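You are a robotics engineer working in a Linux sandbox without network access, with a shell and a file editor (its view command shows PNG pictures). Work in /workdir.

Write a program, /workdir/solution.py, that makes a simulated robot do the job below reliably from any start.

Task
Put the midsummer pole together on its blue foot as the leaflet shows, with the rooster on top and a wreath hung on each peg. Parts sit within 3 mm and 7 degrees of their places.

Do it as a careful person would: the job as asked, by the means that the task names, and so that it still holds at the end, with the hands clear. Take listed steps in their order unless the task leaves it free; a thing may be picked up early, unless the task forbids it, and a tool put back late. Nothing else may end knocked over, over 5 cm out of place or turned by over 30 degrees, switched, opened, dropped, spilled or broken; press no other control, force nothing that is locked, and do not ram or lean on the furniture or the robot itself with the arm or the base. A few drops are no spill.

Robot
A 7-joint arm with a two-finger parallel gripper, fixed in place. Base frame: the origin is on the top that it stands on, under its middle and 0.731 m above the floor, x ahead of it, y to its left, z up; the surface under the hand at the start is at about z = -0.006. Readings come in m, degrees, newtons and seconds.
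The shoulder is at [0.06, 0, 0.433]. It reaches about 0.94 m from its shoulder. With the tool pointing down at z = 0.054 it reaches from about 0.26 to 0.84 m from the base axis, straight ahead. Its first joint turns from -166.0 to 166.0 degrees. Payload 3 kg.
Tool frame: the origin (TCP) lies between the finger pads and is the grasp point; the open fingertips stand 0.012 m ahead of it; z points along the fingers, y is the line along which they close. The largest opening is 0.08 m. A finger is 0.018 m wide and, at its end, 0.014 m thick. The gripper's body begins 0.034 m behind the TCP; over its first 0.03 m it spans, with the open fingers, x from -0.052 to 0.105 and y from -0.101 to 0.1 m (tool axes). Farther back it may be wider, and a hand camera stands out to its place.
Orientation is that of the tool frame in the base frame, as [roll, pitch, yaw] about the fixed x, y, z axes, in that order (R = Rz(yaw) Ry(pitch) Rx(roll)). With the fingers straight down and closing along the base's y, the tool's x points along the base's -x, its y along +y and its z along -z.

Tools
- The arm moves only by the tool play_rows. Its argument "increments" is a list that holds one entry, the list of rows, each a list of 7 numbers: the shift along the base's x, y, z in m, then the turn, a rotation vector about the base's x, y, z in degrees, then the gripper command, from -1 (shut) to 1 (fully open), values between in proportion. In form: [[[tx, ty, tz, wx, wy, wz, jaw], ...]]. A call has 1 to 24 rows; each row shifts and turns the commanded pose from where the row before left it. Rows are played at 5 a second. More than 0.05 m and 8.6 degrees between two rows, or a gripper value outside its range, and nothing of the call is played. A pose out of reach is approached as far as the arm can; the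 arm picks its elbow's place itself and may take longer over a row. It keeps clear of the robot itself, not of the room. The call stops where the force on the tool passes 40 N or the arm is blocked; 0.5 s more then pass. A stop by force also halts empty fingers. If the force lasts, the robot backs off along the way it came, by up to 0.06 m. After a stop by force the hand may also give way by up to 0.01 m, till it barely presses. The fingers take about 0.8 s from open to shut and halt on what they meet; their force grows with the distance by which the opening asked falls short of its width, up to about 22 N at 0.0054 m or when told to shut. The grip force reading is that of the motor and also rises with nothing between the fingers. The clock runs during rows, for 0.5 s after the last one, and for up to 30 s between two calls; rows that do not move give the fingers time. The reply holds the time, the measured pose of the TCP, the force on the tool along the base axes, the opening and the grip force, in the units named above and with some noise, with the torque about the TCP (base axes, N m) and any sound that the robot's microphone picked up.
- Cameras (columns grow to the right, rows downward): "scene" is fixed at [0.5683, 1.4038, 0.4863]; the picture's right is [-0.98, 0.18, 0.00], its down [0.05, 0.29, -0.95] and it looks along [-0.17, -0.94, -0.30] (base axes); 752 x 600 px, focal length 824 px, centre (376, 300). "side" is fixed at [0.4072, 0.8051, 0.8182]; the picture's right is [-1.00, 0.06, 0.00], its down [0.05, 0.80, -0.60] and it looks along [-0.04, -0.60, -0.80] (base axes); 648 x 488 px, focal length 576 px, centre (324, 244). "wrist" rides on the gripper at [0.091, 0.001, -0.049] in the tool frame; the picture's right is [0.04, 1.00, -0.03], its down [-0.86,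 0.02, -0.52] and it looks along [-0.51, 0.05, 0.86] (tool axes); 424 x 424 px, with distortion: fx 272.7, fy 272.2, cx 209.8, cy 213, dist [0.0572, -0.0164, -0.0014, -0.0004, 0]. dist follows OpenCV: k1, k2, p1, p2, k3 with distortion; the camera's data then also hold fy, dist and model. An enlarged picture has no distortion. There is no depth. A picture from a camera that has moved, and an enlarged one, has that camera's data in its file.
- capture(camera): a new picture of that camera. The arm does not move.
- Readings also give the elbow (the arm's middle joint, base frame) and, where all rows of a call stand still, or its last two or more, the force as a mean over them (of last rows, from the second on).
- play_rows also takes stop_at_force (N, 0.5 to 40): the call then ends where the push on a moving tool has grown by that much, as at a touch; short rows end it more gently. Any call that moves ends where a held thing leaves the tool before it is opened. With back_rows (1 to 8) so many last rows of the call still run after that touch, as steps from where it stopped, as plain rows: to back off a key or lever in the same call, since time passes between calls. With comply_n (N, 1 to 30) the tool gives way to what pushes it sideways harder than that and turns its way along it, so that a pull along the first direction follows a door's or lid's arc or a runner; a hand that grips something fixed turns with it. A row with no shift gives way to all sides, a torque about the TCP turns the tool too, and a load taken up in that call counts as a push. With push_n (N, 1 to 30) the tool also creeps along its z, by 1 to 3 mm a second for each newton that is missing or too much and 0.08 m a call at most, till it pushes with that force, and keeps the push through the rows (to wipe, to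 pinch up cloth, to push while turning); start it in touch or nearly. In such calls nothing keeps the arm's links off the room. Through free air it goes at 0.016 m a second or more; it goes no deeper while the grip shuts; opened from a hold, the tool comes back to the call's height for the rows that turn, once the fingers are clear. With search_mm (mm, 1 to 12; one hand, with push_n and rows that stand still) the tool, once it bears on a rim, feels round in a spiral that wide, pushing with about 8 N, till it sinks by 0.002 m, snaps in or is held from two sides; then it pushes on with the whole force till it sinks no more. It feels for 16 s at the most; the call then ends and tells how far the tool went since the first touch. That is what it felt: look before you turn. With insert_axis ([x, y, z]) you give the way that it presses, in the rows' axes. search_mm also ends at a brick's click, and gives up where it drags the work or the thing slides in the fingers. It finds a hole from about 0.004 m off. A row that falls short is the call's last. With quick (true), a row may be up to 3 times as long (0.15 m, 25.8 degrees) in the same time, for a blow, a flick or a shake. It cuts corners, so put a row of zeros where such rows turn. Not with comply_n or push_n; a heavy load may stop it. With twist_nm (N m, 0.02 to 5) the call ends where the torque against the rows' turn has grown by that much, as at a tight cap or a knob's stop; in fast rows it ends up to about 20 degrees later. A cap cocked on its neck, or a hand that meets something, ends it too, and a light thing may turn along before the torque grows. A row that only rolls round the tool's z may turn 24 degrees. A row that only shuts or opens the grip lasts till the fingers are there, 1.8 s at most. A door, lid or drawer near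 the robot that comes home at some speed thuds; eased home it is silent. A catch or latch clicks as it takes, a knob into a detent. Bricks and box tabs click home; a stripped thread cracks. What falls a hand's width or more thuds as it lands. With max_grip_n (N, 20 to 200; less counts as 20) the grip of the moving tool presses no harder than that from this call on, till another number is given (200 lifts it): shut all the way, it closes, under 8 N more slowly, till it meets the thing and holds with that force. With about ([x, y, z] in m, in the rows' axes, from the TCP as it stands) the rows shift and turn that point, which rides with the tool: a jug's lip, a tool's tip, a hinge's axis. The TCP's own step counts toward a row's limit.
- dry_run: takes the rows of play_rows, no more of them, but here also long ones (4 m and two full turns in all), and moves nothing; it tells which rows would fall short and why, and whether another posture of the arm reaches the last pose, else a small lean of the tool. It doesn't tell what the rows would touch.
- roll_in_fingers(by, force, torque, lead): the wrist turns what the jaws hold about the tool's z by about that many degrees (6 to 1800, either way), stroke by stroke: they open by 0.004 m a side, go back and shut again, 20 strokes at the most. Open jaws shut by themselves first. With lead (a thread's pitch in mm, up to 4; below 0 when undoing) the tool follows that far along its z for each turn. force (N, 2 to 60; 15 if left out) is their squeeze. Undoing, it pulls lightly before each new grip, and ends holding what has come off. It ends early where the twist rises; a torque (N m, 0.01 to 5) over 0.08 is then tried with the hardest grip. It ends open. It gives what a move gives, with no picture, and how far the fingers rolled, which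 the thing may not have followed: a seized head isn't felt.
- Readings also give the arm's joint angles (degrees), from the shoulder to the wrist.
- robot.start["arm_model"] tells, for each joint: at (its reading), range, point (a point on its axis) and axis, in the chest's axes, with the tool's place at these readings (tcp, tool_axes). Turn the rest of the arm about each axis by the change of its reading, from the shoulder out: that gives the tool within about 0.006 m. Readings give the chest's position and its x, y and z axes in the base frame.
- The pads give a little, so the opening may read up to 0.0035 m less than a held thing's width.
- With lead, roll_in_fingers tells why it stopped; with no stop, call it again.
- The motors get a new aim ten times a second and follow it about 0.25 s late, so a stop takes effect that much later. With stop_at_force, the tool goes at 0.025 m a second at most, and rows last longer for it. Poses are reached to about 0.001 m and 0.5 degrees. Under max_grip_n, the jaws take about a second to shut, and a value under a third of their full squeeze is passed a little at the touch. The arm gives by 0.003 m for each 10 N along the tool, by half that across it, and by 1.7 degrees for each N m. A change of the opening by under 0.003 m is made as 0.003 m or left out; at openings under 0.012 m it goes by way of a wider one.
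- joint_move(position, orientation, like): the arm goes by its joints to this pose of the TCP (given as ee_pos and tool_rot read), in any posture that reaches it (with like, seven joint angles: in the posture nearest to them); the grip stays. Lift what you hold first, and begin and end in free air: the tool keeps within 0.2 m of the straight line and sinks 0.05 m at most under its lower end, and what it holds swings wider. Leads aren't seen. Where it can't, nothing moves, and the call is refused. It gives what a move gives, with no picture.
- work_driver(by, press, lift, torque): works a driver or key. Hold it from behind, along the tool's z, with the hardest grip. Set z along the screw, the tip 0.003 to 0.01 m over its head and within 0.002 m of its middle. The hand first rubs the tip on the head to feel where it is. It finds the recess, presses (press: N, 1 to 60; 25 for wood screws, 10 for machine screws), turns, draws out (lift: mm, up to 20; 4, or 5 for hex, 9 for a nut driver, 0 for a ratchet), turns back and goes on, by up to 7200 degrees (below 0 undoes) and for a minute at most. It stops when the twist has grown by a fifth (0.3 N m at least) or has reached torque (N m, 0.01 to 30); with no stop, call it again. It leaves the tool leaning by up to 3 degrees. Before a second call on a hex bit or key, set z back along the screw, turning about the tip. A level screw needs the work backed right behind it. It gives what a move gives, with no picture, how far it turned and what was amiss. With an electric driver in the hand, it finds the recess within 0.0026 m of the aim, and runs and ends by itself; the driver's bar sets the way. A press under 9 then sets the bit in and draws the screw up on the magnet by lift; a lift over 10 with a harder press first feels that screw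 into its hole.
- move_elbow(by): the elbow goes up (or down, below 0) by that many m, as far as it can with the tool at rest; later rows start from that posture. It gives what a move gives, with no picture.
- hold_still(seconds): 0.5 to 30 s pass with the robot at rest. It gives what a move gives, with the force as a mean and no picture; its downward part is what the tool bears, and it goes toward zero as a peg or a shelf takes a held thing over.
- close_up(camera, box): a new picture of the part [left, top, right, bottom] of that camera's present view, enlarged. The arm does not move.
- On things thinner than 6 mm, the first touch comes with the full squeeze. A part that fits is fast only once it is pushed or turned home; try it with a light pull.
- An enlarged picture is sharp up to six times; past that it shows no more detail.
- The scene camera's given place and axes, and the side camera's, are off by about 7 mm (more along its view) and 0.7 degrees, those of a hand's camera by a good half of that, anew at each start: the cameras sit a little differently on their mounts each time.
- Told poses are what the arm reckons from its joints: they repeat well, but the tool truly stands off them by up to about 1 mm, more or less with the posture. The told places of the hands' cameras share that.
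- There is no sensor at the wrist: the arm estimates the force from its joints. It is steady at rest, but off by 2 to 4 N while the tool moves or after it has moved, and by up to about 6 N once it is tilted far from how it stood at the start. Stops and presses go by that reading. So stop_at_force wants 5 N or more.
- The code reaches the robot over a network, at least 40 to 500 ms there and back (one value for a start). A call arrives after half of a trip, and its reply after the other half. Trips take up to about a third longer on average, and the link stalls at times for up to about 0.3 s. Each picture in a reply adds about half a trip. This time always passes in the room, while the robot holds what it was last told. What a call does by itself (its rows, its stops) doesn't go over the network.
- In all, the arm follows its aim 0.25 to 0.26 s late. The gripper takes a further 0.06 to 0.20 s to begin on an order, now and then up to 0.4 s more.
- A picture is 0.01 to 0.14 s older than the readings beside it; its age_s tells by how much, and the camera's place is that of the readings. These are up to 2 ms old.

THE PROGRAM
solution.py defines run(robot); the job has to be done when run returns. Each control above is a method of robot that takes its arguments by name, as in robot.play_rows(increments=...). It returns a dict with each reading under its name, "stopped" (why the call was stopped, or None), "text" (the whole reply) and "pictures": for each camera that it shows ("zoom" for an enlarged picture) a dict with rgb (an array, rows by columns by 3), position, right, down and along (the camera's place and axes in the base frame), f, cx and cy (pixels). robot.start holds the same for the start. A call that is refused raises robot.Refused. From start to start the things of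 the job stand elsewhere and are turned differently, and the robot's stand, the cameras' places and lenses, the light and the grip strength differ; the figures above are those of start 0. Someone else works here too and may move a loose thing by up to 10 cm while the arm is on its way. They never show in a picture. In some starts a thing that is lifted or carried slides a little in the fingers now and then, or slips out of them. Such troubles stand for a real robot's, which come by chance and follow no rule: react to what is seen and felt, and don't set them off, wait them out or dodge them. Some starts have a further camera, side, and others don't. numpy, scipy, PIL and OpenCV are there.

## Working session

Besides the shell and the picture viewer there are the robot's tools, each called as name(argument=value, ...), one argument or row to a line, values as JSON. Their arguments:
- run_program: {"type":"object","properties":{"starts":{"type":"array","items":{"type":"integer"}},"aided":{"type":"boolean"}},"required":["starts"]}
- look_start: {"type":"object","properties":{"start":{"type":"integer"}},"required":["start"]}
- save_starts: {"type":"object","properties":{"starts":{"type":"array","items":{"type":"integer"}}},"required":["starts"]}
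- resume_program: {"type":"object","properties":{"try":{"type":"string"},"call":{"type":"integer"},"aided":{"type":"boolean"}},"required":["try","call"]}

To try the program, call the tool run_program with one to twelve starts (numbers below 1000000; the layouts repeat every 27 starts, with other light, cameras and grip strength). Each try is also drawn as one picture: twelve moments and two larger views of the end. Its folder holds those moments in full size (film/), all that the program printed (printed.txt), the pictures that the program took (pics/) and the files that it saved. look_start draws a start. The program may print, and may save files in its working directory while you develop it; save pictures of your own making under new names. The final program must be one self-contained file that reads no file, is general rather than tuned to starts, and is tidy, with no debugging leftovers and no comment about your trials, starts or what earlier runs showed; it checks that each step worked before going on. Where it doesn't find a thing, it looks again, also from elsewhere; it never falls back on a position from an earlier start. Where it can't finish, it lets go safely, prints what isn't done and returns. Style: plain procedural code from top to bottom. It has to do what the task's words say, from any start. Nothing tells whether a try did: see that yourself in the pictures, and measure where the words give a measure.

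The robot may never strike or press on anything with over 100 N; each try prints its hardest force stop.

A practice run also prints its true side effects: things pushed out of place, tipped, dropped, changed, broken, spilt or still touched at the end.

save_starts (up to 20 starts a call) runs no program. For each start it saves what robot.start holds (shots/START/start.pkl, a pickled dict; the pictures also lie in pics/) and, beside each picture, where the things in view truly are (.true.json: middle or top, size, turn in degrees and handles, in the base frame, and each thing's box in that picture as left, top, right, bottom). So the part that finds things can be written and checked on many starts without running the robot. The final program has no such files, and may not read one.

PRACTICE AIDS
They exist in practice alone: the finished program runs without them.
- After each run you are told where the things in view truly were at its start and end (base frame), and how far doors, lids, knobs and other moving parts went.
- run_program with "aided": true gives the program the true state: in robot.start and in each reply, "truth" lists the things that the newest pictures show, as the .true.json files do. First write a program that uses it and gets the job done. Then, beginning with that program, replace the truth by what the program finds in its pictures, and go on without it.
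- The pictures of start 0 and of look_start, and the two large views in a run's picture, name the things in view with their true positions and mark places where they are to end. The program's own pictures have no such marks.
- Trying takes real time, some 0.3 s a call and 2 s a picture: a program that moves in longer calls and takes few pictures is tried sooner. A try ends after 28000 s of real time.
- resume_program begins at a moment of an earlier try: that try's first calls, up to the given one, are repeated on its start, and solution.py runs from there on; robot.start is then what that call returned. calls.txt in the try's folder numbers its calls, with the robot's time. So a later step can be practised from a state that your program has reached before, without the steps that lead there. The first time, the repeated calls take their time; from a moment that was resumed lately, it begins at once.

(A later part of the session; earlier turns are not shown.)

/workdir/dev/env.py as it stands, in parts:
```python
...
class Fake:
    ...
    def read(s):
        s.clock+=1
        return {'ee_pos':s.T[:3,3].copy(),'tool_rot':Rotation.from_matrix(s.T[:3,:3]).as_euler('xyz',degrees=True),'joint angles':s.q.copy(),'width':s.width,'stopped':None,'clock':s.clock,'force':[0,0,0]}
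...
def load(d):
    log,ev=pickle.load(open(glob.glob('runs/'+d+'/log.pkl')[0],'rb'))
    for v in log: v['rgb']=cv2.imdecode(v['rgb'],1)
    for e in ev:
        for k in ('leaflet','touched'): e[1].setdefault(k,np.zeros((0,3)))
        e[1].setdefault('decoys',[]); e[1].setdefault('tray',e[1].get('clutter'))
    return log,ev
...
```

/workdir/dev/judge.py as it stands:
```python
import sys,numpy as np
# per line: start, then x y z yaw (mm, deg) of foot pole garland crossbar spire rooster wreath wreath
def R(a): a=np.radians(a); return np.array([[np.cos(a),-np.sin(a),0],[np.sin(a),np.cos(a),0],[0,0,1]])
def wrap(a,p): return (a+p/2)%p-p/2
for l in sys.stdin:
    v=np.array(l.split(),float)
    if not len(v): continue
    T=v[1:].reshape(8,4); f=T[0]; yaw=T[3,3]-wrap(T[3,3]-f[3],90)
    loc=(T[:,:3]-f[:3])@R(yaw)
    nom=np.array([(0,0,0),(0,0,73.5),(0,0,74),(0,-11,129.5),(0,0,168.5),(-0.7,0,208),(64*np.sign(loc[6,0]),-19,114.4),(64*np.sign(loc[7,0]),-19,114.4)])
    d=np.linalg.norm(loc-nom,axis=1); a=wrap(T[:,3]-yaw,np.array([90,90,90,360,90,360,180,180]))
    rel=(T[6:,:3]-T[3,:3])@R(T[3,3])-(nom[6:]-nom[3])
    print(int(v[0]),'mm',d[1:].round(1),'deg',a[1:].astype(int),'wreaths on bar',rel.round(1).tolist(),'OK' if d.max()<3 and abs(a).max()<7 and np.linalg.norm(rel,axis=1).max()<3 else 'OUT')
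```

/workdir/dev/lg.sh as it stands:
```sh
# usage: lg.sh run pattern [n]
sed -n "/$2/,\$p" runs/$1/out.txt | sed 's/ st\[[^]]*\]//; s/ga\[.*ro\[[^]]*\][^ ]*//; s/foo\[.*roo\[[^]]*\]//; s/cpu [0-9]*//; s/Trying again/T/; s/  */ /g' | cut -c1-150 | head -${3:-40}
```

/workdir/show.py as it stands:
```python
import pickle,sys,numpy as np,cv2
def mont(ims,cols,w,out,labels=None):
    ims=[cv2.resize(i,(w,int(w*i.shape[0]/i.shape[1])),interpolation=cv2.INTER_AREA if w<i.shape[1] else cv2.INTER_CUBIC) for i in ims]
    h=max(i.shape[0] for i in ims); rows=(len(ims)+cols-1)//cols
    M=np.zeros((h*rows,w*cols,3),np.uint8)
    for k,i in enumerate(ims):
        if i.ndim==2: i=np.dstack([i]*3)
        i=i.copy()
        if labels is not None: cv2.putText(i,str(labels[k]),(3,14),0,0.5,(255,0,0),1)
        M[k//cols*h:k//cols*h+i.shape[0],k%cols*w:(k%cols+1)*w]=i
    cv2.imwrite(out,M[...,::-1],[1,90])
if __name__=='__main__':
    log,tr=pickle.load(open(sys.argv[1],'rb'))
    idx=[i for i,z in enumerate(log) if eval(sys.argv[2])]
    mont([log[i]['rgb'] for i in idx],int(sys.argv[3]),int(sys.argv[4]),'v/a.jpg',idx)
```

```bash
cd /workdir && cat src/*.py dev/hooks.py > solution.py; for d in runs/049_*; do echo $d; sed -n '/locate first wreath/,$p' $d/out.txt | grep -E "plan|picked|inspect|Trying|regrip" | sed 's/ga\[.*ro\[[^]]*\][^ ]*//; s/err \[[^]]*\]//; s/cpu [0-9]*//; s/  */ /g' | cut -c1-120; done
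```

```text
runs/049_start2751
[512] plan 8.0 h13 t-31 h323 t60 [-13.63 19.09 0. ] 
[543] picked, width 8.8 [ 30.3 -591.62 78.3 ]
[592] e62 inspect first wreath fi[0.76 0.81]1.8/1/p6.7
[603] plan 3.9 h359 t-2 h154 t55 [-21.35 9.72 0. ] 
[627] picked, width 8.8 [ -14.33 -678.32 77.38]
[668] e71 inspect second wreath fi[0. 0.8]0.8/1/p1.6 se[0.79 0.77]0.7/0/p3.0
[668] regrip h147 t1 [ 0. 0. 28.] 
Trying again: the pole was not straight.
[700] e72 inspect second wreath fi[0.8 0.76]0.6/1/p1.3 se[0.78 0.75]1.0/1/p1.2
runs/049_start2752
[601] plan 3.7 h350 t-3 h328 t-45 [-27.35 15.22 0. ] 
[624] picked, width 8.6 [ 464.15 -350.65 76.95]
[665] e60 inspect first wreath fi[0.76 0.72]2.6/0/p6.0
[675] plan 5.1 h359 t0 h312 t56 [-21.35 9.72 -0. ] 
[700] picked, width 9.0 [ 509.18 -447.05 76.75]
[752] e69 inspect second wreath fi[0.77 0.78]2.5/0/p2.4 se[0.78 0.77]1.3/0/p1.4
runs/049_start2753
[998] plan 9.9 h351 t-12 h97 t76 [14.59 19.49 0. ] 
[1025] picked, width 8.9 [ 474.1 -298.91 80.5 ]
[1091] e92 inspect first wreath fi[0.68 0.75]1.8/1/p5.4
[1102] plan 5.8 h173 t-15 h253 t56 [-19.15 13.93 -0. ] 
[1131] picked, width 8.9 [ 538.83 -363.14 80.63]
[1173] e101 inspect second wreath fi[0.67 0.73]1.7/1/p0.9 se[0.78 0.77]1.7/1/p1.8
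runs/049_start2754
[571] plan 4.1 h191 t13 h215 t-45 [24.68 16.45 0. ] 
[602] picked, width 9.0 [297.24 166.22 76.83]
[666] e70 inspect first wreath fi[0.75 0.74]2.4/2/p5.5
[688] plan 9.9 h293 t-15 h295 t-15 [1.97 7.36 8.25] 
[718] picked, width 53.1 [223.12 105.1 77.67]
[764] e79 inspect second wreath fi[0.76 0.75]1.8/3/p1.8 se[0.76 0.76]1.1/0/p1.6
runs/049_start2755
[609] plan 9.0 h351 t-15 h307 t60 [16.94 19.26 0. ] 
[633] picked, width 8.7 [ 455.84 -411.6 72.26]
[680] e82 inspect first wreath fi[0.77 0.8 ]2.4/2/p6.4
[691] plan 4.4 h170 t0 h324 t-40 [27.35 15.22 -0. ] 
[710] picked, width 8.6 [ 515.85 -480.86 73.99]
[751] e91 inspect second wreath fi[0.75 0.73]1.0/2/p1.2 se[0.79 0.78]2.6/0/p1.9
[751] regrip h143 t61 [ 19.09 -13.63 0. ] 
[791] e94 inspect spire fi[0.68 0.76]1.3/2/p7.1
Trying again: the second wreath did not sit well.
[828] e99 inspect second wreath fi[0. 0.76]0.9/4/p0.7 se[0.78 0.76]1.5/1/p1.3
runs/049_start2756
[553] plan 6.8 h156 t32 h353 t-45 [-16.07 26.85 0. ] 
[576] picked, width 8.4 [605.58 31.11 77.87]
[623] e62 inspect first wreath fi[0.8 0.83]1.3/0/p4.1
[634] plan 9.3 h258 t30 h260 t29 [0. 3.46 2. ] 
[657] picked, width 52.5 [702.35 33.04 78.44]
[696] e71 inspect second wreath fi[0.77 0.67]0.5/0/p0.5 se[0.78 0.82]0.9/0/p0.7
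runs/049_start2757
[651] plan 7.3 h172 t1 h254 t60 [22.1 8.5 -0. ] 
[675] picked, width 9.0 [599.7 48.74 79.23]
[728] e72 inspect first wreath fi[0.78 0.76]1.3/1/p3.3
[741] plan 8.7 h172 t0 h103 t59 [-22.1 8.5 -0. ] 
[766] picked, width 9.0 [691.5 43.93 78.35]
[834] e83 inspect second wreath fi[0.75 0.76]1.4/2/p1.7 se[0.74 0.79]0.8/1/p1.1
runs/049_start2758
[586] plan 3.7 h358 t-1 h341 t-45 [-28.1 9.5 0. ] 
[619] picked, width 8.9 [ 431.68 -423.66 80.17]
[664] e66 inspect first wreath fi[0.76 0.68]3.2/0/p6.8
[673] plan 8.3 h271 t15 h243 t16 [ 0. 8.21 -2.2 ] 
[696] picked, width 52.1 [ 500.92 -477.95 79.94]
[742] e75 inspect second wreath fi[0.74 0.8 ]3.4/1/p4.2 se[0.78 0.75]1.9/1/p2.0
[754] e76 inspect first wreath fi[0.76 0.79]2.9/0/p3.8 se[0.74 0. ]1.1/1/p0.3
[754] regrip h159 t73 [ -9.58 -20.31 0. ] 
[804] e79 inspect spire se[0.77 0. ]2.2/1/p4.4
Trying again: the first wreath did not sit well.
[858] e86 inspect first wreath se[0. 0.74]1.7/2/p0.6 fi[0.76 0.77]1.3/1/p1.3
runs/049_start2759
[521] plan 13.0 h261 t-31 h270 t-30 [ 0. 5.23 -9.95] 
[548] picked, width 52.0 [571.8 99.68 75.57]
[592] e60 inspect first wreath fi[0.75 0.77]1.4/1/p2.1
[604] plan 3.6 h352 t1 h359 t-44 [-28.1 9.5 0. ] 
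[631] picked, width 9.0 [663.13 104.1 75.39]
[672] e71 inspect second wreath fi[0.75 0.7 ]2.4/2/p2.9 se[0.78 0.77]1.7/0/p1.5
[682] e72 inspect first wreath fi[0.72 0.76]1.2/1/p2.3 se[0.74 0.82]1.9/1/p1.7
runs/049_start2760
[542] plan 18.0 h184 t13 h293 t-45 [-22.04 21.53 -2.82] 
Trying again: the first wreath slipped out of the fingers.
[629] plan 14.8 h111 t45 h200 t44 [ 1.56 5.81 -6.01] 
[665] picked, width 53.1 [273.23 79.49 75.8 ]
[711] e64 inspect first wreath fi[0.76 0.79]1.2/1/p5.1
[730] plan 22.9 h190 t31 h266 t73 [23.18 9.14 0.97] 
[767] picked, width 10.7 [259.44 -40.38 75.75]
Trying again: the foot is not where it was.
[814] e72 inspect spire fi[0.76 0.64]2.3/1/p6.8
[870] e77 inspect second wreath fi[0.72 0. ]1.4/1/p6.0 se[0.71 0.77]0.8/0/p2.3
[878] e78 inspect rooster fi[0.73 0.77]1.0/1/p5.5 se[0.72 0.78]0.9/0/p0.9
Trying again: the rooster is not on its seat.
[939] plan inf 
Trying again: the rooster had to be laid handier.
[1009] plan 13.8 h244 t31 h19 t-62 [ -0.55 -11.23 30.56] 
[1030] picked, width 37.7 [604.18 283.95 55.9 ]
[1093] e98 inspect rooster 
[1109] e99 inspect second wreath 
[1109] regrip h153 t-20 [-46.04 3.86 7.5 ] 
Trying again: the crossbar was not straight.
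[1160] e100 inspect second wreath 
runs/049_start2761
[616] plan 3.9 h354 t-11 h334 t-45 [30.35 7.62 0. ] 
[640] picked, width 8.4 [ 454.94 -371.41 78.77]
[696] e64 inspect first wreath fi[0.77 0.71]2.4/1/p7.5
[706] plan 8.2 h89 t14 h233 t16 [0. 8.21 2.2 ] 
[736] picked, width 51.6 [ 507.55 -456. 79.11]
[791] e75 inspect second wreath fi[0.76 0.75]2.2/1/p0.9 se[0.78 0.7 ]1.3/1/p1.4
runs/049_start2762
[704] plan 6.0 h194 t14 h242 t-44 [-24.68 16.45 0. ] 
[726] picked, width 8.6 [284.31 133.28 74.18]
[784] e81 inspect first wreath fi[0.79 0.74]1.4/0/p3.2
[804] plan 13.3 h289 t-30 h316 t-31 [-1.35 5.05 -9.95] 
[832] picked, width 53.5 [217.35 98.56 74.18]
[877] e91 inspect second wreath fi[0.7 0.67]0.7/1/p1.9 se[0.73 0.76]1.5/2/p3.0
[877] regrip h250 t25 [45. 4. 7.5] 
Trying again: the crossbar was not straight.
[939] e92 inspect second wreath fi[0. 0.72]1.2/0/p1.5 se[0.79 0.72]1.6/1/p1.5
```

run_program(
  starts=[2764,2768,2769,2772],
)

```text
start 2764: the program ran to its end; ended at 676 s after 481 calls; force stops 0; side effects: none; picture: runs/054_start2764/film.png
truly, at the start (base frame, m): pole foot middle [0.41, -0.299, 0.021], turned 122.0 degrees; leafy pole middle [0.314, -0.12, 0.083], turned 129.0 degrees; spoked garland middle [0.234, -0.047, 0.008], turned -124.0 degrees; leafy crossbar middle [0.217, -0.193, 0.009], turned 123.0 degrees; pole spire middle [0.5, -0.265, 0.033], turned 110.0 degrees; gilt rooster middle [0.609, -0.431, 0.022], turned -178.0 degrees; flower wreath middle [0.469, -0.412, 0.027], turned 138.0 degrees; flower wreath middle [0.538, -0.474, 0.027], turned 138.0 degrees; midsummer pole board middle [0.394, -0.275, 0.008], turned -42.0 degrees
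truly, at the end (base frame, m): pole foot middle [0.41, -0.299, 0.021], turned 122.0 degrees; leafy pole middle [0.41, -0.299, 0.095], turned -58.0 degrees; spoked garland middle [0.41, -0.299, 0.095], turned -58.0 degrees; leafy crossbar middle [0.419, -0.293, 0.151], turned 122.0 degrees; pole spire middle [0.41, -0.299, 0.19], turned 120.0 degrees; gilt rooster middle [0.411, -0.3, 0.229], turned 120.0 degrees; flower wreath middle [0.462, -0.342, 0.135], turned 122.0 degrees; flower wreath middle [0.391, -0.235, 0.136], turned -57.0 degrees; midsummer pole board middle [0.394, -0.275, 0.008], turned -42.0 degrees
truly, parts that move: disc player lid turns from 0 (shut) to 75 (open) degrees: -0 at the start, -0 to -0 on the way, -0 at the end
The midsummer pole is put together.

start 2768: the program ran to its end; ended at 864 s after 574 calls; force stops 0; side effects: none; picture: runs/054_start2768/film.png
truly, at the start (base frame, m): pole foot middle [0.38, -0.209, 0.018], turned -67.0 degrees; leafy pole middle [0.333, -0.056, 0.08], turned -154.0 degrees; spoked garland middle [0.238, 0.028, 0.005], turned 129.0 degrees; leafy crossbar middle [0.204, -0.108, 0.006], turned -47.0 degrees; pole spire middle [0.594, -0.317, 0.03], turned 8.0 degrees; gilt rooster middle [0.492, -0.239, 0.019], turned 32.0 degrees; flower wreath middle [0.445, -0.342, 0.025], turned 125.0 degrees; flower wreath middle [0.494, -0.426, 0.025], turned 132.0 degrees; midsummer pole leaflet middle [0.664, -0.029, 0.125], turned -50.0 degrees; shaggy troll figure middle [0.816, 0.252, 0.222], turned -109.0 degrees; pocket diary middle [0.339, 0.161, 0.0], turned 10.0 degrees; disc player middle [0.5, 0.327, 0.011], turned -46.0 degrees; folded glasses middle [0.467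, 0.351, 0.054], turned -18.0 degrees; midsummer pole board middle [0.37, -0.214, 0.005], turned -48.0 degrees; disc player lid middle [0.469, 0.353, 0.027], turned to -0.0 degrees (shut 0.0, open 75.0); tall troll figure middle [0.705, 0.401, 0.221], turned -33.0 degrees
truly, at the end (base frame, m): pole foot middle [0.38, -0.209, 0.018], turned -67.0 degrees; leafy pole middle [0.38, -0.21, 0.092], turned -157.0 degrees; spoked garland middle [0.38, -0.21, 0.092], turned 22.0 degrees; leafy crossbar middle [0.37, -0.214, 0.148], turned -67.0 degrees; pole spire middle [0.38, -0.21, 0.187], turned -157.0 degrees; gilt rooster middle [0.38, -0.21, 0.226], turned -68.0 degrees; flower wreath middle [0.338, -0.158, 0.133], turned 113.0 degrees; flower wreath middle [0.388, -0.276, 0.132], turned 114.0 degrees; midsummer pole board middle [0.37, -0.214, 0.005], turned -48.0 degrees
truly, parts that move: disc player lid turns from 0 (shut) to 75 (open) degrees: -0 at the start, -0 to -0 on the way, -0 at the end
The midsummer pole is put together.

start 2769: the program ran to its end; ended at 668 s after 490 calls; force stops 0; side effects: none; picture: runs/054_start2769/film.png
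truly, at the start (base frame, m): pole foot middle [0.426, -0.259, 0.02], turned -39.0 degrees; leafy pole middle [0.377, -0.105, 0.082], turned 129.0 degrees; spoked garland middle [0.292, -0.073, 0.007], turned 111.0 degrees; leafy crossbar middle [0.247, -0.144, 0.008], turned 135.0 degrees; pole spire middle [0.552, -0.425, 0.032], turned 68.0 degrees; gilt rooster middle [0.527, -0.302, 0.021], turned -150.0 degrees; flower wreath middle [0.49, -0.373, 0.027], turned 140.0 degrees; flower wreath middle [0.523, -0.482, 0.027], turned 115.0 degrees
truly, at the end (base frame, m): pole foot middle [0.426, -0.259, 0.02], turned -39.0 degrees; leafy pole middle [0.426, -0.259, 0.094], turned 141.0 degrees; spoked garland middle [0.427, -0.259, 0.094], turned 140.0 degrees; leafy crossbar middle [0.433, -0.25, 0.15], turned 141.0 degrees; pole spire middle [0.426, -0.259, 0.189], turned -38.0 degrees; gilt rooster middle [0.427, -0.259, 0.228], turned 144.0 degrees; flower wreath middle [0.488, -0.284, 0.135], turned -40.0 degrees; flower wreath middle [0.389, -0.203, 0.135], turned 140.0 degrees; midsummer pole board middle [0.423, -0.248, 0.007], turned -51.0 degrees
truly, parts that move: disc player play key slides from 0 (shut) to 2 (open) mm: -0 at the start, -0 to -0 on the way, -0 at the end
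The midsummer pole is put together.

start 2772: the program ran to its end; ended at 1009 s after 653 calls; force stops 0; side effects: none; picture: runs/054_start2772/film.png
truly, at the start (base frame, m): pole foot middle [0.415, 0.152, 0.018], turned 42.0 degrees; leafy pole middle [0.27, 0.185, 0.08], turned 19.0 degrees; spoked garland middle [0.369, 0.253, 0.005], turned 25.0 degrees; leafy crossbar middle [0.226, 0.095, 0.006], turned -6.0 degrees; pole spire middle [0.561, 0.171, 0.03], turned -61.0 degrees; gilt rooster middle [0.504, 0.25, 0.019], turned 132.0 degrees; flower wreath middle [0.565, 0.138, 0.025], turned -174.0 degrees; flower wreath middle [0.657, 0.148, 0.025], turned -174.0 degrees; midsummer pole board middle [0.413, 0.171, 0.005], turned 6.0 degrees; midsummer pole leaflet middle [0.443, 0.511, 0.125], turned 9.0 degrees
truly, at the end (base frame, m): pole foot middle [0.415, 0.152, 0.018], turned 42.0 degrees; leafy pole middle [0.414, 0.153, 0.092], turned 41.0 degrees; spoked garland middle [0.414, 0.153, 0.092], turned -139.0 degrees; leafy crossbar middle [0.407, 0.161, 0.148], turned -139.0 degrees; pole spire middle [0.414, 0.153, 0.187], turned -140.0 degrees; gilt rooster middle [0.414, 0.153, 0.226], turned -140.0 degrees; flower wreath middle [0.354, 0.125, 0.133], turned 40.0 degrees; flower wreath middle [0.45, 0.21, 0.132], turned -140.0 degrees; midsummer pole board middle [0.413, 0.171, 0.005], turned 6.0 degrees
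truly, parts that move: disc player lid turns from 0 (shut) to 75 (open) degrees: -0 at the start, -0 to -0 on the way, -0 at the end; disc player play key slides from 0 (shut) to 2 (open) mm: -0 at the start, -0 to -0 on the way, -0 at the end
Trying again: the crossbar had to be laid handier.
Trying again: the crossbar has been moved.
Trying again: the second wreath is not where it was seen.
The midsummer pole is put together.
```

```bash
cd /workdir && cat src/b_vision.py src/d_look.py
```

```text
# ---------------------------------------------------------------- fitting outlines to pictures

GREEN, BLUE, GOLD, DARK, WARM = range(5)
# For each paint: the colour map that falls at its outline, and how true that outline is (mm).
PAINTS = {"green": (GREEN, 0.15), "leafy": (GREEN, 0.5), "blue": (BLUE, 0.2), "gold": (GOLD, 0.2),
          "hole": (DARK, 0.15), "wood": (WARM, 0.25), "plain": (-1, 0.2)}


def colour_maps(rgb):
    """How green, blue, golden, dark and warm each pixel is."""
    r, g, b = np.moveaxis(np.asarray(rgb, np.float32), -1, 0)
    level = np.maximum(np.maximum(r, g), b) + 15
    return np.stack([np.clip((g - np.maximum(r, b)) / level / 0.2, 0, 1),
                     np.clip(np.minimum(b - r, 3 * (b - g)) / level / 0.45, 0, 1),
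                     np.clip((np.minimum(r, g) - b - 2 * np.maximum(g - r, 0)) / level / 0.6, 0, 1),
                     -0.6 * np.log(level),
                     np.clip((r - g) / level / 0.3, -1, 1)], axis=-1)


def pixels(view, points):
    """Where points, given in the camera's own frame, lie in its picture."""
    return view["centre"] + view["f"] * points[..., :2] / np.maximum(points[..., 2:], 0.01)


def in_picture(view, spots, border=0.0):
    size = np.array(view["rgb"].shape[1::-1])
    return np.all((spots >= border) & (spots <= size - 1 - border), axis=-1)


def ray_entry(piece, origin, rays):
    """At what multiple of each ray a convex piece is entered; infinite if it is missed."""
    entry = np.full(len(rays), np.inf)
    middle = piece["points"].mean(0)
    radius = np.linalg.norm(piece["points"] - middle, axis=1).max()
    toward = middle - origin
    near = toward @ toward - (rays @ toward) ** 2 / (rays ** 2).sum(1) < radius ** 2
    if near.any():
        slope = rays[near] @ piece["planes"][:, :3].T + 1e-12
        t = -(piece["planes"][:, :3] @ origin + piece["planes"][:, 3]) / slope
        first, last = np.where(slope < 0, t, 0).max(1), np.where(slope > 0, t, np.inf).min(1)
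        entry[near] = np.where(first < last, first, np.inf)
    return entry


def outline(view, kind, pose, others):
    """Samples along the visible outline of a part; all poses are in the camera's frame."""
    samples = []
    for index, piece in enumerate(SOLIDS[kind]):
        spots = pixels(view, carry(pose, piece["points"]))
        ring = cv2.convexHull(spots.astype(np.float32), returnPoints=False)[:, 0]
        if cv2.contourArea(spots[ring].astype(np.float32)) < 4:
            continue
        after = np.roll(ring, -1)
        sides = spots[after] - spots[ring]
        lengths = np.linalg.norm(sides, axis=1)
        ends = np.cumsum(lengths)
        way = np.arange(1, ends[-1], 5.0)
        side = np.searchsorted(ends, way)
        share = ((ends[side] - way) / lengths[side])[:, None]
        points = share * piece["points"][ring[side]] + (1 - share) * piece["points"][after[side]]
        normals = sides[side][:, ::-1] * (1, -1) / lengths[side, None]
        samples.append(np.c_[points, normals, np.tile((index, *PAINTS[piece["paint"]]), (len(way), 1))])
    samples = np.vstack(samples + [np.zeros((0, 8))])
    samples = samples[in_picture(view, pixels(view, carry(pose, samples[:, :3])), 3)]
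    points = carry(pose, samples[:, :3])
    outward = np.c_[samples[:, 3:5], np.zeros(len(samples))]
    rays = np.vstack([points - 0.4 * MM * outward, points + 0.7 * MM * outward])
    ahead = 1 - 2.5 * MM / np.linalg.norm(points, axis=1)
    keep = np.ones(len(samples), bool)
    for number, (solids, place) in enumerate([(SOLIDS[kind], pose), *others]):
        origin, local = inverse(place)[:3, 3], rays @ place[:3, :3]
        for index, piece in enumerate(solids):
            if piece["planes"] is not None:
                inner, outer = ray_entry(piece, origin, local).reshape(2, -1)
                colour = PAINTS[piece["paint"]][0]
                merged = np.isfinite(outer) & (samples[:, 6] == colour) & (colour >= 0)
                own = (samples[:, 5] == index) & (number == 0)
                keep &= own | ~(merged | (np.minimum(inner, outer) < ahead))
    return samples[keep]


def edges_across(view, spots, normals, colours, reach):
    """Offsets (pixels) and strengths of the edges that cross each sample's normal."""
    step = max(0.7, reach / 14)
    offsets = np.arange(-16, 17) * step
    image = cv2.GaussianBlur(view["rgb"].astype(np.float32), (0, 0), 0.7 * step)
    strip = 0
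    for aside in (-1.5, 0, 1.5):
        line = (spots + aside * normals[:, ::-1] * (1, -1))[:, None] + offsets[:, None] * normals[:, None]
        strip = strip + cv2.remap(image, line.astype(np.float32), None, cv2.INTER_LINEAR,
                                  borderMode=cv2.BORDER_REPLICATE) / 3
    change = np.linalg.norm(strip[:, 2:] - strip[:, :-2], axis=2) / 60
    tint = colour_maps(strip)[np.arange(len(spots)), :, colours]
    fall = np.maximum(tint[:, :-2] - tint[:, 2:], 0) * 3
    response = np.where(colours[:, None] < 0, 1.5 * change, np.sqrt(change * fall))
    left, middle, right = response[:, :-2], response[:, 1:-1], response[:, 2:]
    peak = (middle > left) & (middle >= right)
    shift = np.where(peak, 0.5 * (left - right) / np.minimum(left - 2 * middle + right, -1e-9), 0)
    return offsets[2:-2] + shift * step, peak * middle ** 2 / (middle ** 2 + 0.3 ** 2)


def fit_outline(views, placed, spread, reaches):
    """Fit the numbers x of placed(x, view), the part's pose in each view's camera frame.

    spread holds how far each number may be from zero, reaches how far (mm) edges are sought in
    each round. Returns x and, for each view, the share of the outline that lies on edges.
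    """
    spread = np.array(spread, float)
    x = np.zeros(len(spread))
    for reach in reaches:
        shares, terms = np.zeros(len(views)), []
        for number, view in enumerate(views):
            pose = placed(x * spread, view)
            samples = outline(view, view["kind"], pose, view["others"])
            if len(samples) < 10:
                continue
            points, normals = samples[:, :3], samples[:, 3:5]
            spots = pixels(view, carry(pose, points))
            scale = view["f"] * MM / np.median(carry(pose, points)[:, 2])
            moved = [pixels(view, carry(placed((x + d) * spread, view), points)) for d in 0.01 * np.eye(len(x))]
            slopes = ((moved - spots) * normals).sum(2).T / 0.01
            offsets, strengths = edges_across(view, spots, normals, samples[:, 6].astype(int), reach * scale)
            terms.append((number, slopes, offsets, strengths, np.hypot(0.5, samples[:, 7] * scale), reach * scale))
        step = np.zeros(len(x))
        for narrowing in (0.6, 0.5, 0.4, 0.3, 0.2, 0.15):
            matrix, vector = np.eye(len(x)), -x
            for number, slopes, offsets, strengths, noise, span in terms:
                window = np.hypot(narrowing * span, 1.5 * noise)
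                votes = strengths * np.exp(-0.5 * ((offsets - (slopes @ step)[:, None]) / window[:, None]) ** 2)
                best = np.arange(len(votes)), votes.argmax(1)
                weights = votes[best] / (noise ** 2 + (0.05 * span) ** 2) * min(1, 30 / len(votes))
                matrix = matrix + slopes.T @ (slopes * weights[:, None])
                vector = vector + slopes.T @ (weights * offsets[best])
                shares[number] = votes[best].sum() / (len(votes) + 4)
            step = np.linalg.solve(matrix, vector)
        x = x + step
    return x * spread, shares


# ---------------------------------------------------------------- looking

def told_pose(picture):
    pose = frame(picture["position"])
    pose[:3, :3] = Rotation.from_matrix(np.c_[picture["right"], picture["down"], picture["along"]]).as_matrix()
    return pose


def take_view(w, camera, points=None, margin=0.006):
    """A picture without distortion: of all that the camera sees, or enlarged round some points."""
    first = w["robot"].start["pictures"][camera]
    size = np.array(first["rgb"].shape[1::-1])
    low, high = np.zeros(2), size
    if points is not None:
        told = tool_pose(w) @ w["mount"] if camera == "wrist" else told_pose(first)
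        local = carry(inverse(told @ w["fixes"][camera]), points)
        flat = np.clip(local[:, :2] / np.maximum(local[:, 2:], 0.01), -1, 1)
        flat *= 1 + first.get("dist", [0])[0] * (flat ** 2).sum(1, keepdims=True)
        spots = np.clip(flat * first["f"] + (first["cx"], first["cy"]), 0, size)
        extent = np.ptp(spots, axis=0) + 2 * margin * first["f"] / max(np.median(local[:, 2]), 0.05)
        half = size * np.clip((extent / size).max(), 1 / 6, 1) / 2
        middle = np.clip((spots.min(0) + spots.max(0)) / 2, half, size - half)
        low, high = middle - half, middle + half
    picture = w["robot"].close_up(camera=camera, box=[int(round(v)) for v in (*low, *high)])["pictures"]["zoom"]
    told = told_pose(picture)
    return {"camera": camera, "rgb": np.asarray(picture["rgb"]), "f": picture["f"], "told": told,
            "centre": np.array([picture["cx"], picture["cy"]]) - 0.5, "clock": w["reading"]["clock"],
            "tool": told @ inverse(w["mount"]) if camera == "wrist" else tool_pose(w),
            "hand": [solid("plain", block(*box)) for box in hand_boxes(w["reading"]["width"])
                     [:FINGERS if camera == "wrist" else None]]}


def eye(w, view):
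    """The pose that takes base coordinates to those of the view's camera."""
    return inverse(view["told"] @ w["fixes"][view["camera"]])


def with_others(w, view, name):
    """The view, with everything that may hide the named part."""
    bodies = [(view["hand"], view["tool"]), ([STAND], np.eye(4))]
    for other, pose in w["poses"].items():
        if other != name:
            bodies.append((SOLIDS[kind_of(other)], view["tool"] @ w["grip"] if other == w["held"] else pose))
    return {**view, "kind": kind_of(name), "others": [(solids, eye(w, view) @ pose) for solids, pose in bodies]}


def unhidden(bodies, points):
    """Which points are in plain sight of a camera at the origin."""
    clear = np.ones(len(points), bool)
    for solids, pose in bodies:
        origin, rays = inverse(pose)[:3, 3], points @ pose[:3, :3]
        for piece in solids:
            if piece["planes"] is not None:
                clear &= ray_entry(piece, origin, rays) > 0.99
    return clear


def measure(w, name, pose, views, spread, reaches=(4, 2, 1, 1)):
    """Refine a part's pose on the views; returns it and how well it fits each of them.

    spread is how far it may shift (mm) and turn (degrees) along the axes of the base.
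    The arm's readings are slightly off in each posture, so older views may shift a little.
    """
    pivot = frame(middle_of(name, pose))
    rest = inverse(pivot) @ pose
    older = sorted({view["clock"] for view in views})[:-1]
    views = [{**with_others(w, view, name), "pivot": eye(w, view) @ pivot} for view in views]

    def placed(x, view):
        seen = view["pivot"] @ frame(x[:3] * MM, x[3:6]) @ rest
        if view["clock"] in older:
            seen[:3, 3] += x[6:].reshape(-1, 3)[older.index(view["clock"])] * MM
        return seen

    x, shares = fit_outline(views, placed, [*spread, *[0.4] * 3 * len(older)], reaches)
    return pivot @ frame(x[:3] * MM, x[3:6]) @ rest, shares


def pointing(heading, tilt):
    """The hand turned downward, with its camera toward the heading and raised by the tilt."""
    return about("z", heading) @ about("x", 180) @ about("y", tilt)


def aimed(w, spot, heading, tilt, distance):
    """The tool's pose at which the hand's camera has the spot in view from that distance."""
    tool = pointing(heading, tilt)
    return frame(spot - carry(tool @ w["mount"], np.array([0, -0.15, 1]) * distance)) @ tool


def go_and_face(w, name, target, distance, avoid=()):
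    """Take the hand's camera to where it sees the target points, and not as in the given views."""
    points, middle, here = thinned(obstacles(w), 6 * MM), target.mean(0), np.array(w["reading"]["joint angles"])
    bodies = [([STAND], np.eye(4))] + [(SOLIDS[kind_of(other)], pose) for other, pose in w["poses"].items()
                                      if other not in (name, w["held"])]
    found = []
    for farther in (0, 0.05, 0.11, 0.18):
        for heading, tilt in product(range(0, 360, 30), (0, -15, 20, 40)):
            tool = aimed(w, middle, heading, tilt, distance + farther)
            joints = posture(w, tool) if tool[2, 3] > w["ground"] + 0.095 else None
            if joints is None or room(w, tool, joints, points) < 0.025:
                continue
            camera = inverse(tool @ w["mount"])
            seen = unhidden([(solids, camera @ pose) for solids, pose in bodies],
                            carry(camera, target[::len(target) // 12 + 1])).mean()
            repeated = sum(max(0, 1 - np.linalg.norm(camera[2, :3] - eye(w, view)[2, :3]) / 0.6) for view in avoid)
            found.append((np.abs(joints - here).max() / 150 + abs(tilt) / 25 + 15 * farther + 8 * (1 - seen)
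                          + 60 * overreach(w, tool) + 5 * repeated, tool))
        if found and min(cost for cost, _ in found) < 1.5 + 15 * farther:
            break
    for _, tool in sorted(found, key=lambda entry: entry[0])[:4]:
        if route_to(w, tool):
            return travel(w, tool)
    raise Trouble("there is no place to look from")


# ---------------------------------------------------------------- finding the parts

COLOUR = {"foot": BLUE, "rooster": GOLD}
CELL = 1.5 * MM


def coloured_spots(w, colour, views, centre, radius):
    """Places on the desk where the views show something of that colour."""
    ticks = np.arange(-radius, radius, 0.004)
    grid = np.stack(np.meshgrid(centre[0] + ticks, centre[1] + ticks), axis=-1)
    best = np.zeros(grid.shape[:2], np.float32)
    grain, heights = (8, [0.018]) if colour == BLUE else (2, [0.008, 0.028, 0.05])
    tints = [colour_maps(view["rgb"])[..., colour] for view in views]
    if colour == GOLD:  # wood looks golden too, but in wide patches
        tints = [cv2.morphologyEx(tint, cv2.MORPH_TOPHAT, np.ones((31, 31))) for tint in tints]
    for height in heights:
        points = np.dstack([grid, np.full(best.shape, w["ground"] + height)])
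        total, count = np.zeros_like(best), np.zeros_like(best)
        for view, tint in zip(views, tints):
            spots = pixels(view, carry(eye(w, view), points)).astype(np.float32)
            total += cv2.remap(tint, spots, None, cv2.INTER_LINEAR)
            count += in_picture(view, spots)
        agreed = (total / np.maximum(count, min(2, len(views)))) ** 2
        spot, surround = (cv2.GaussianBlur(agreed, (0, 0), size) for size in (grain, 5 * grain))
        best = np.maximum(best, spot - 0.7 * surround)
    best = cv2.GaussianBlur(best, (0, 0), 0.75 * grain)
    reach = np.linalg.norm(grid - SHOULDER, axis=2)
    peaks = (best == cv2.dilate(best, np.ones((11, 11)))) & (best > 0.02) & (reach > 0.12) & (reach < 0.88)
    return grid[peaks][np.argsort(-best[peaks])][:30]


def coloured_core(kind):
    """The pieces of a part that have its telling colour, and their middle."""
    pieces = [piece["points"] for piece in SOLIDS[kind] if PAINTS[piece["paint"]][0] == COLOUR.get(kind, GREEN)]
    return pieces, np.vstack(pieces).mean(0)


def match_near(w, kind, turns, spot, views):
    """The resting pose near a spot whose silhouette stands out best in the part's colour."""
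    colour, (pieces, core) = COLOUR.get(kind, GREEN), coloured_core(kind)
    half = int(np.linalg.norm(np.vstack(pieces) - core, axis=1).max() * 1.15 / CELL) + 5
    shifts = np.array(list(product(np.arange(-20, 21) * CELL, np.arange(-20, 21) * CELL, [0])))
    height = w["ground"] + carry(turns[0], core)[2] - skin_of(kind, turns[0])[:, 2].min()
    middle, patches = np.r_[spot, height], []
    for view in views:
        camera = eye(w, view)
        local = carry(camera, middle)
        if in_picture(view, pixels(view, local)) and unhidden(
                [(view["hand"], camera @ view["tool"]), ([STAND], camera)], local[None])[0]:
            scale, origin = local[2] / view["f"] / CELL, pixels(view, local)
            warp = np.c_[np.eye(2) * scale, half + 30 - origin * scale]
            patch = cv2.warpAffine(cv2.GaussianBlur(view["rgb"], (0, 0), 0.35 / scale), warp, (2 * half + 61,) * 2)
            lookup = np.round((pixels(view, carry(camera, middle + shifts)) - origin) * scale).astype(int)
            patches.append((view, camera, scale, origin, colour_maps(patch)[..., colour], np.clip(lookup + 30, 0, 60)))
    best = (0.0, np.eye(4))
    for turn in turns if patches else []:
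        pose, scores = frame(middle - carry(turn, core)) @ turn, []
        for view, camera, scale, origin, patch, lookup in patches:
            mask = np.zeros((2 * half + 1,) * 2, np.float32)
            for points in pieces:
                spots = (pixels(view, carry(camera @ pose, points)) - origin) * scale + half
                cv2.fillConvexPoly(mask, cv2.convexHull(np.round(spots * 16).astype(np.int32)), 1, cv2.LINE_8, 4)
            rim = cv2.dilate(mask, np.ones((7, 7))) - mask
            pattern = mask / max(mask.sum(), 1) - rim / max(rim.sum(), 1)
            scores.append(cv2.matchTemplate(patch, pattern, cv2.TM_CCORR)[lookup[:, 1], lookup[:, 0]])
        scores = np.sum(scores, axis=0) / max(len(scores), min(2, len(views)))
        if scores.max() > best[0]:
            best = (scores.max(), frame(shifts[scores.argmax()]) @ pose)
    return best


def candidates(w, kind, views, spots, rests):
    """Likely poses of a kind of part near the spots, with their scores, the best first."""
    found = []
    for spot, (tilt, period) in product(spots, rests):
        stride = 90 if period == 90 and kind != "foot" else 10 if kind == "crossbar" else 15
        turns = [about("z", angle) @ tilt for angle in range(0, 180 if kind == "crossbar" else period, stride)]
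        score, pose = match_near(w, kind, turns, spot, views)
        if score > 0.09:
            turns = [about("z", angle) @ frame(-pose[:3, 3]) @ pose for angle in (-8, -4, 0, 4, 8)]
            found.append(match_near(w, kind, turns, carry(pose, coloured_core(kind)[1])[:2], views))
    return sorted(found, key=lambda entry: -entry[0])
```

```bash
cd /workdir && python3 dev/judge.py <<'E'
2764 410 -299 21 122 410 -299 95 -58 410 -299 95 -58 419 -293 151 122 410 -299 190 120 411 -300 229 120 462 -342 135 122 391 -235 136 -57
2768 380 -209 18 -67 380 -210 92 -157 380 -210 92 22 370 -214 148 -67 380 -210 187 -157 380 -210 226 -68 338 -158 133 113 388 -276 132 114
2769 426 -259 20 -39 426 -259 94 141 427 -259 94 140 433 -250 150 141 426 -259 189 -38 427 -259 228 144 488 -284 135 -40 389 -203 135 140
2772 415 152 18 42 414 153 92 41 414 153 92 -139 407 161 148 -139 414 153 187 -140 414 153 226 -140 354 125 133 40 450 210 132 -140
E
for d in runs/054_*; do echo $d; sed -n '/locate first wreath/,$p' $d/out.txt | grep -E "plan|grip|inspect|Trying|regrip" | sed 's/ga\[.*ro\[[^]]*\][^ ]*//; s/err \[[^]]*\]//; s/cpu [0-9]*//; s/  */ /g' | cut -c1-190; done; grep -n "" runs/053_start2772/calls.txt | awk -F' ' '{print $0}' | grep -i -E "stop|force" | head
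```

```text
2764 mm [0.5 0.  0.6 0.5 0.7 2.3 1.4] deg [ 0  0  0 -2 -2  0  1] wreaths on bar [[-0.3, -2.5, -0.9], [0.0, 1.0, 0.1]] OK
2768 mm [1.1 1.  0.9 1.1 1.7 0.9 0.9] deg [ 0 -1  0  0 -1  0  1] wreaths on bar [[-0.1, 0.4, 0.1], [0.1, 0.3, -0.9]] OK
2769 mm [0.5 1.  0.7 0.5 0.6 0.8 1.4] deg [ 0 -1  0  1  3 -1 -1] wreaths on bar [[-0.1, -0.2, 0.1], [-0.2, -0.8, 0.1]] OK
2772 mm [1.5 1.4 1.2 1.5 1.6 1.9 1.1] deg [-1 -1 -1 -2 -2 -2 -2] wreaths on bar [[-0.4, 0.4, 0.1], [-0.6, -0.8, -0.9]] OK
runs/054_start2764
[528] plan 4.6 h3 t-14 h343 t-45 [-30.35 7.62 -0. ] 
[561] e59 grip [-0.2 0. 0. ] [0. 0.3 0. ] 1 [0. 0.76] st[-0.8 1.1 0.3 0. 0.6 0. -0.3 0.4 0.2 2.2][0.74 0.68] at [ 0.1 -37.2 7. ]
[566] e61 grip [ 0.2 0.1 -0.2] [ 0. -0.3 -0.1] 1 [0. 0.77] st[-0.2 1.3 -0.3 0.1 0.9 -0.3 0.2 0.2 0.1 -0.3][0.78 0.76] at [ 0.2 -22.8 6.9]
[591] e62 inspect first wreath fi[0.71 0.67]2.7/1/p3.8
[599] plan 8.2 h92 t15 h246 t15 [0. 8.21 2.2 ] 
[639] e68 grip [ 1.5 -0.1 -0.4] [ 0.5 -0.5 0.1] 1 [0.72 0.72] st[ 3.2 0.4 2.1 0.2 0.1 -1.1 1.5 0. 0.5 1.1][0.78 0.7 ] at [ -0.4 -37. 4.9]
[645] e70 grip [-0.6 0. 0.4] [0.9 0.1 0.7] 1 [0.73 0.69] st[ 2.5 0.2 1.3 -0.1 0.1 -0.9 0.8 0.1 -0.4 -1.4][0.77 0.68] at [ -1.1 -23.2 6.1]
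[673] e71 inspect second wreath fi[0.69 0.73]2.1/0/p2.1 se[0.72 0.73]1.9/0/p1.6
runs/054_start2768
[690] plan 12.2 h257 t-30 h233 t-30 [-0. 5.23 -9.95] 
[745] e65 grip [ 1.2 -0.2 -1.1] [ 2. 0.1 -0.2] 1 [0.75 0.75] st[ 0.4 -1.2 0. -0.4 0. 0. 0.3 0.1 1.2 1.6][0.8 0.79] at [ 0.4 -39.1 5.1]
[751] e67 grip [-0.2 0. 0.4] [-0.8 0.1 0.6] 1 [0.77 0.74] st[ 0.7 -1.3 0.3 -0.6 -0.2 0. 0.2 0.4 -0.2 0.2][0.81 0.8 ] at [ -0.4 -22.8 5.4]
[784] e68 inspect first wreath fi[0.79 0.76]2.0/1/p6.0
[797] plan 3.5 h176 t2 h153 t71 [-21.35 9.72 -0. ] 
[823] e74 grip [-0.2 0. -0.5] [-0.8 0.4 -0.1] 1 [0.8] st[ 1.3 -0.8 1.2 0.4 -0.3 0.3 0.6 -0.5 0. 0. ][0.78] at [ -1.4 -38.3 5.5]
[830] e76 grip [0.1 0. 0. ] [0.1 0.2 0. ] 1 [0.78] st[-0.4 -0.4 0.6 0.1 -0.2 0.8 0. 0.1 0. 0. ][0.75] at [ 0.4 -23.7 7.2]
[834] e78 grip [0.1 0. 0. ] [-0.1 -0.1 0. ] 1 [0.8] st[-0.4 -0.3 0.7 0.2 -0.2 0.8 0. -0.1 0. 0. ][0.76] at [ 0. -22.8 6. ]
[860] e79 inspect second wreath fi[0.77 0. ]1.5/0/p1.0 se[0.79 0.81]0.6/0/p1.6
runs/054_start2769
[514] plan 4.3 h181 t31 h355 t-45 [-19.59 22.28 -0. ] 
[553] e65 grip [ 1.2 0.1 -2. ] [ 0.7 -0.1 -0.2] 1 [0.56 0.73] st[-1.6 0.5 0.5 0.1 -0.2 0.1 0.2 0.1 -0.3 0.3][0.83 0.74] at [ -0.6 -38.5 5.8]
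[558] e67 grip [-0.9 0.1 0.5] [ 0. 1. -0.2] 1 [0.59 0.78] st[-1. 0.5 0.4 0.1 0.1 0.5 0.4 -0.8 0.5 0.5][0.82 0.81] at [ -0.5 -22.8 5.7]
[581] e68 inspect first wreath fi[0.79 0.8 ]2.7/0/p5.3
[591] plan 9.9 h250 t30 h263 t31 [ 0.9 3.35 -2. ] 
[629] e74 grip [-0.2 -0.1 -0.3] [ 2.6 -1.1 0.8] 31 [0.71 0.71] st[ 2.1 0.2 0.2 0. 0.7 0. -0.2 -0.3 1.4 1.8][0.79 0.74] at [ -1.2 -36.8 6.1]
[637] e76 grip [-0.1 -0.1 0.2] [2.4 1.2 1.1] 31 [0.74 0.72] st[ 1.6 -0.1 -0.1 0. 0.7 -0.2 -0.1 -0.3 -0.7 -0.4][0.77 0.78] at [ 0.9 -23.2 6.3]
[665] e77 inspect second wreath fi[0.79 0.68]0.2/1/p0.7 se[0.75 0.77]2.2/1/p2.2
runs/054_start2772
[776] plan 5.1 h352 t2 h11 t-45 [-28.1 9.5 0. ] 
[817] e69 grip [ 0.6 0.2 -1.7] [ 0. -1.3 0.1] 1 [0.76 0.76] st[-1.6 0.6 0.7 0.1 0.3 0.4 -1.1 0. 0.1 0.5][0.78 0.84] at [ -1. -37.6 7.3]
[823] e71 grip [-0.9 0. 0.8] [-0.1 1.1 0. ] 1 [0.74 0.75] st[-1.3 1. 0.7 0.1 0.4 0.7 -0.7 -0.7 0.7 0.2][0.79 0.83] at [ 1.2 -23.3 6. ]
[857] e72 inspect first wreath fi[0.74 0.81]1.6/0/p5.0
Trying again: the second wreath is not where it was seen.
[918] plan 17.7 h81 t15 h287 t16 [-2.13 7.93 -2.2 ] 
[958] e82 grip [ 0.9 -0.1 -0.8] [ 1.3 0.3 -0.7] 1 [0.71 0.73] st[-0.5 0.8 0.1 0.6 0.3 0. -0.2 0.1 -0.9 -0.1][0.79 0.79] at [ -0.6 -37.7 7. ]
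[964] e84 grip [-0.2 0.2 0.4] [-1. -0.1 0. ] 1 [0.73 0.76] st[-0.5 0.6 -0.3 0.5 0.2 0.1 -0.2 0. 0.1 -0.2][0.79 0.85] at [ 0.5 -23.3 6.2]
[993] e85 inspect second wreath fi[0.78 0.77]2.5/1/p2.8 se[0.78 0.75]0.3/1/p0.9
[1006] e86 inspect first wreath fi[0.78 0.79]0.5/1/p1.1 se[0.74 0. ]3.8/1/p3.3
```

```bash
cd /workdir && cat dev/closing.py | head -40; awk '$2>555 && $2<600' runs/054_start2764/calls.txt | tr '\n' ';'; ls runs/054_start2764/pics | tail -40 | tr '\n' ' '
```

```text
import numpy as np,re
from scipy.spatial.transform import Rotation
def run(robot):
    r=robot.start; w0=r['width']
    R0=Rotation.from_euler('xyz',r['tool_rot'],degrees=True)
    home=np.array(r['ee_pos']); y=R0.as_matrix()[:,1]
    J=lambda o:o/0.04-1
    last=[r]; res={}
    def P(rows,tag=None,**k):
        r=last[0]=robot.play_rows(increments=[[list(map(float,x)) for x in rows]],**k)
        if tag:
            g=re.search(r'limit at (\d+)',r['stopped'] or '')
            res.setdefault(tag,[]).append('!'+g.group(1) if g else '%.0f'%np.linalg.norm(r['force']))
            res[tag+' ff']=['%.0f'%r['finger_force']]
        return r
    Z=lambda o:[0,0,0,0,0,0,J(o)]
    def reset(off,yaw):
        P([Z(w0)])
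        R=Rotation.from_euler('xyz',last[0]['tool_rot'],degrees=True)
        t=(Rotation.from_euler('z',yaw,degrees=True)*R0*R.inv()).as_rotvec(degrees=True)
        P([[*(home+y*off-np.array(last[0]['ee_pos'])),*t,J(w0)],Z(w0)])
    def soft():
        P([Z(0)]*2,'max20',max_grip_n=20); P([Z(0)]*2,'then full',max_grip_n=200)
    soft()
    rng=np.random.default_rng(1)
    for k in range(60):
        reset(rng.uniform(-0.0015,0.0015),rng.normal(0,1.5))
        if k%2: soft()
        else: P([Z(0)]*2,'plain')
    reset(0,0)
    for k,v in res.items(): print(k,' '.join(v))
386 555.6 s joint_move;387 556.9 s joint_move;388 558.2 s joint_move;389 559.4 s joint_move;390 560.6 s joint_move;391 560.7 s close_up;392 561.0 s close_up;393 562.6 s play_rows;394 563.9 s play_rows;395 565.0 s play_rows;396 566.0 s play_rows;397 566.1 s close_up;398 566.4 s close_up;399 568.0 s play_rows;400 569.1 s play_rows;401 570.2 s play_rows;402 572.6 s play_rows;403 573.9 s play_rows;404 574.9 s play_rows;405 576.0 s play_rows;406 577.0 s play_rows;407 578.2 s play_rows;408 580.7 s play_rows;409 582.2 s joint_move;410 583.4 s joint_move;411 584.7 s joint_move;412 585.9 s joint_move;413 587.6 s play_rows;414 587.7 s close_up;415 588.0 s close_up;416 589.8 s joint_move;417 591.3 s joint_move;418 591.5 s close_up;419 591.7 s close_up;420 594.2 s joint_move;421 595.6 s joint_move;422 595.7 s close_up;423 597.5 s joint_move;424 599.1 s joint_move;425 599.3 s close_up;436_zoom.json 436_zoom.png 437_zoom.json 437_zoom.png 443_zoom.json 443_zoom.png 444_zoom.json 444_zoom.png 460_zoom.json 460_zoom.png 461_zoom.json 461_zoom.png 464_zoom.json 464_zoom.png 465_zoom.json 465_zoom.png 469_zoom.json 469_zoom.png 472_zoom.json 472_zoom.png 479_zoom.json 479_zoom.png 483_zoom.json 483_zoom.png 499_zoom.json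 499_zoom.png 500_zoom.json 500_zoom.png 505_zoom.json 505_zoom.png 506_zoom.json 506_zoom.png 523_zoom.json 523_zoom.png 524_zoom.json 524_zoom.png 528_zoom.json 528_zoom.png 529_zoom.json 529_zoom.png 
```

```bash
cd /workdir && cat > dev/u1.py <<'E'
exec(open('dev/env.py').read())
log,ev=load('054_start2764')
ims=[]
for v in log:
    if 'wreath' in v['tag'] and ('inspect' in v['tag'] or 'line_up' in v['tag']):
        print(v['id'],v['tag'],v['camera'],v['clock'])
        ims.append(cv2.resize(v['rgb'],(320,320)))
while len(ims)%4: ims.append(ims[0]*0)
cv2.imwrite('v/u1.png',np.vstack([np.hstack(ims[i:i+4]) for i in range(0,len(ims),4)])[...,::-1])
E
python3 - < dev/u1.py
```

```text
93 line_up:first wreath scene 560.6
94 line_up:first wreath wrist 560.6
95 line_up:first wreath scene 566.0
96 line_up:first wreath wrist 566.0
97 inspect:first wreath wrist 587.6
98 inspect:first wreath wrist 587.6
99 inspect:first wreath wrist 591.3
100 inspect:first wreath wrist 591.3
105 line_up:second wreath scene 639.2
106 line_up:second wreath wrist 639.2
107 line_up:second wreath scene 644.8
108 line_up:second wreath wrist 644.8
109 inspect:second wreath wrist 667.5
110 inspect:second wreath wrist 667.5
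111 inspect:second wreath wrist 672.8
112 inspect:second wreath wrist 672.8
```

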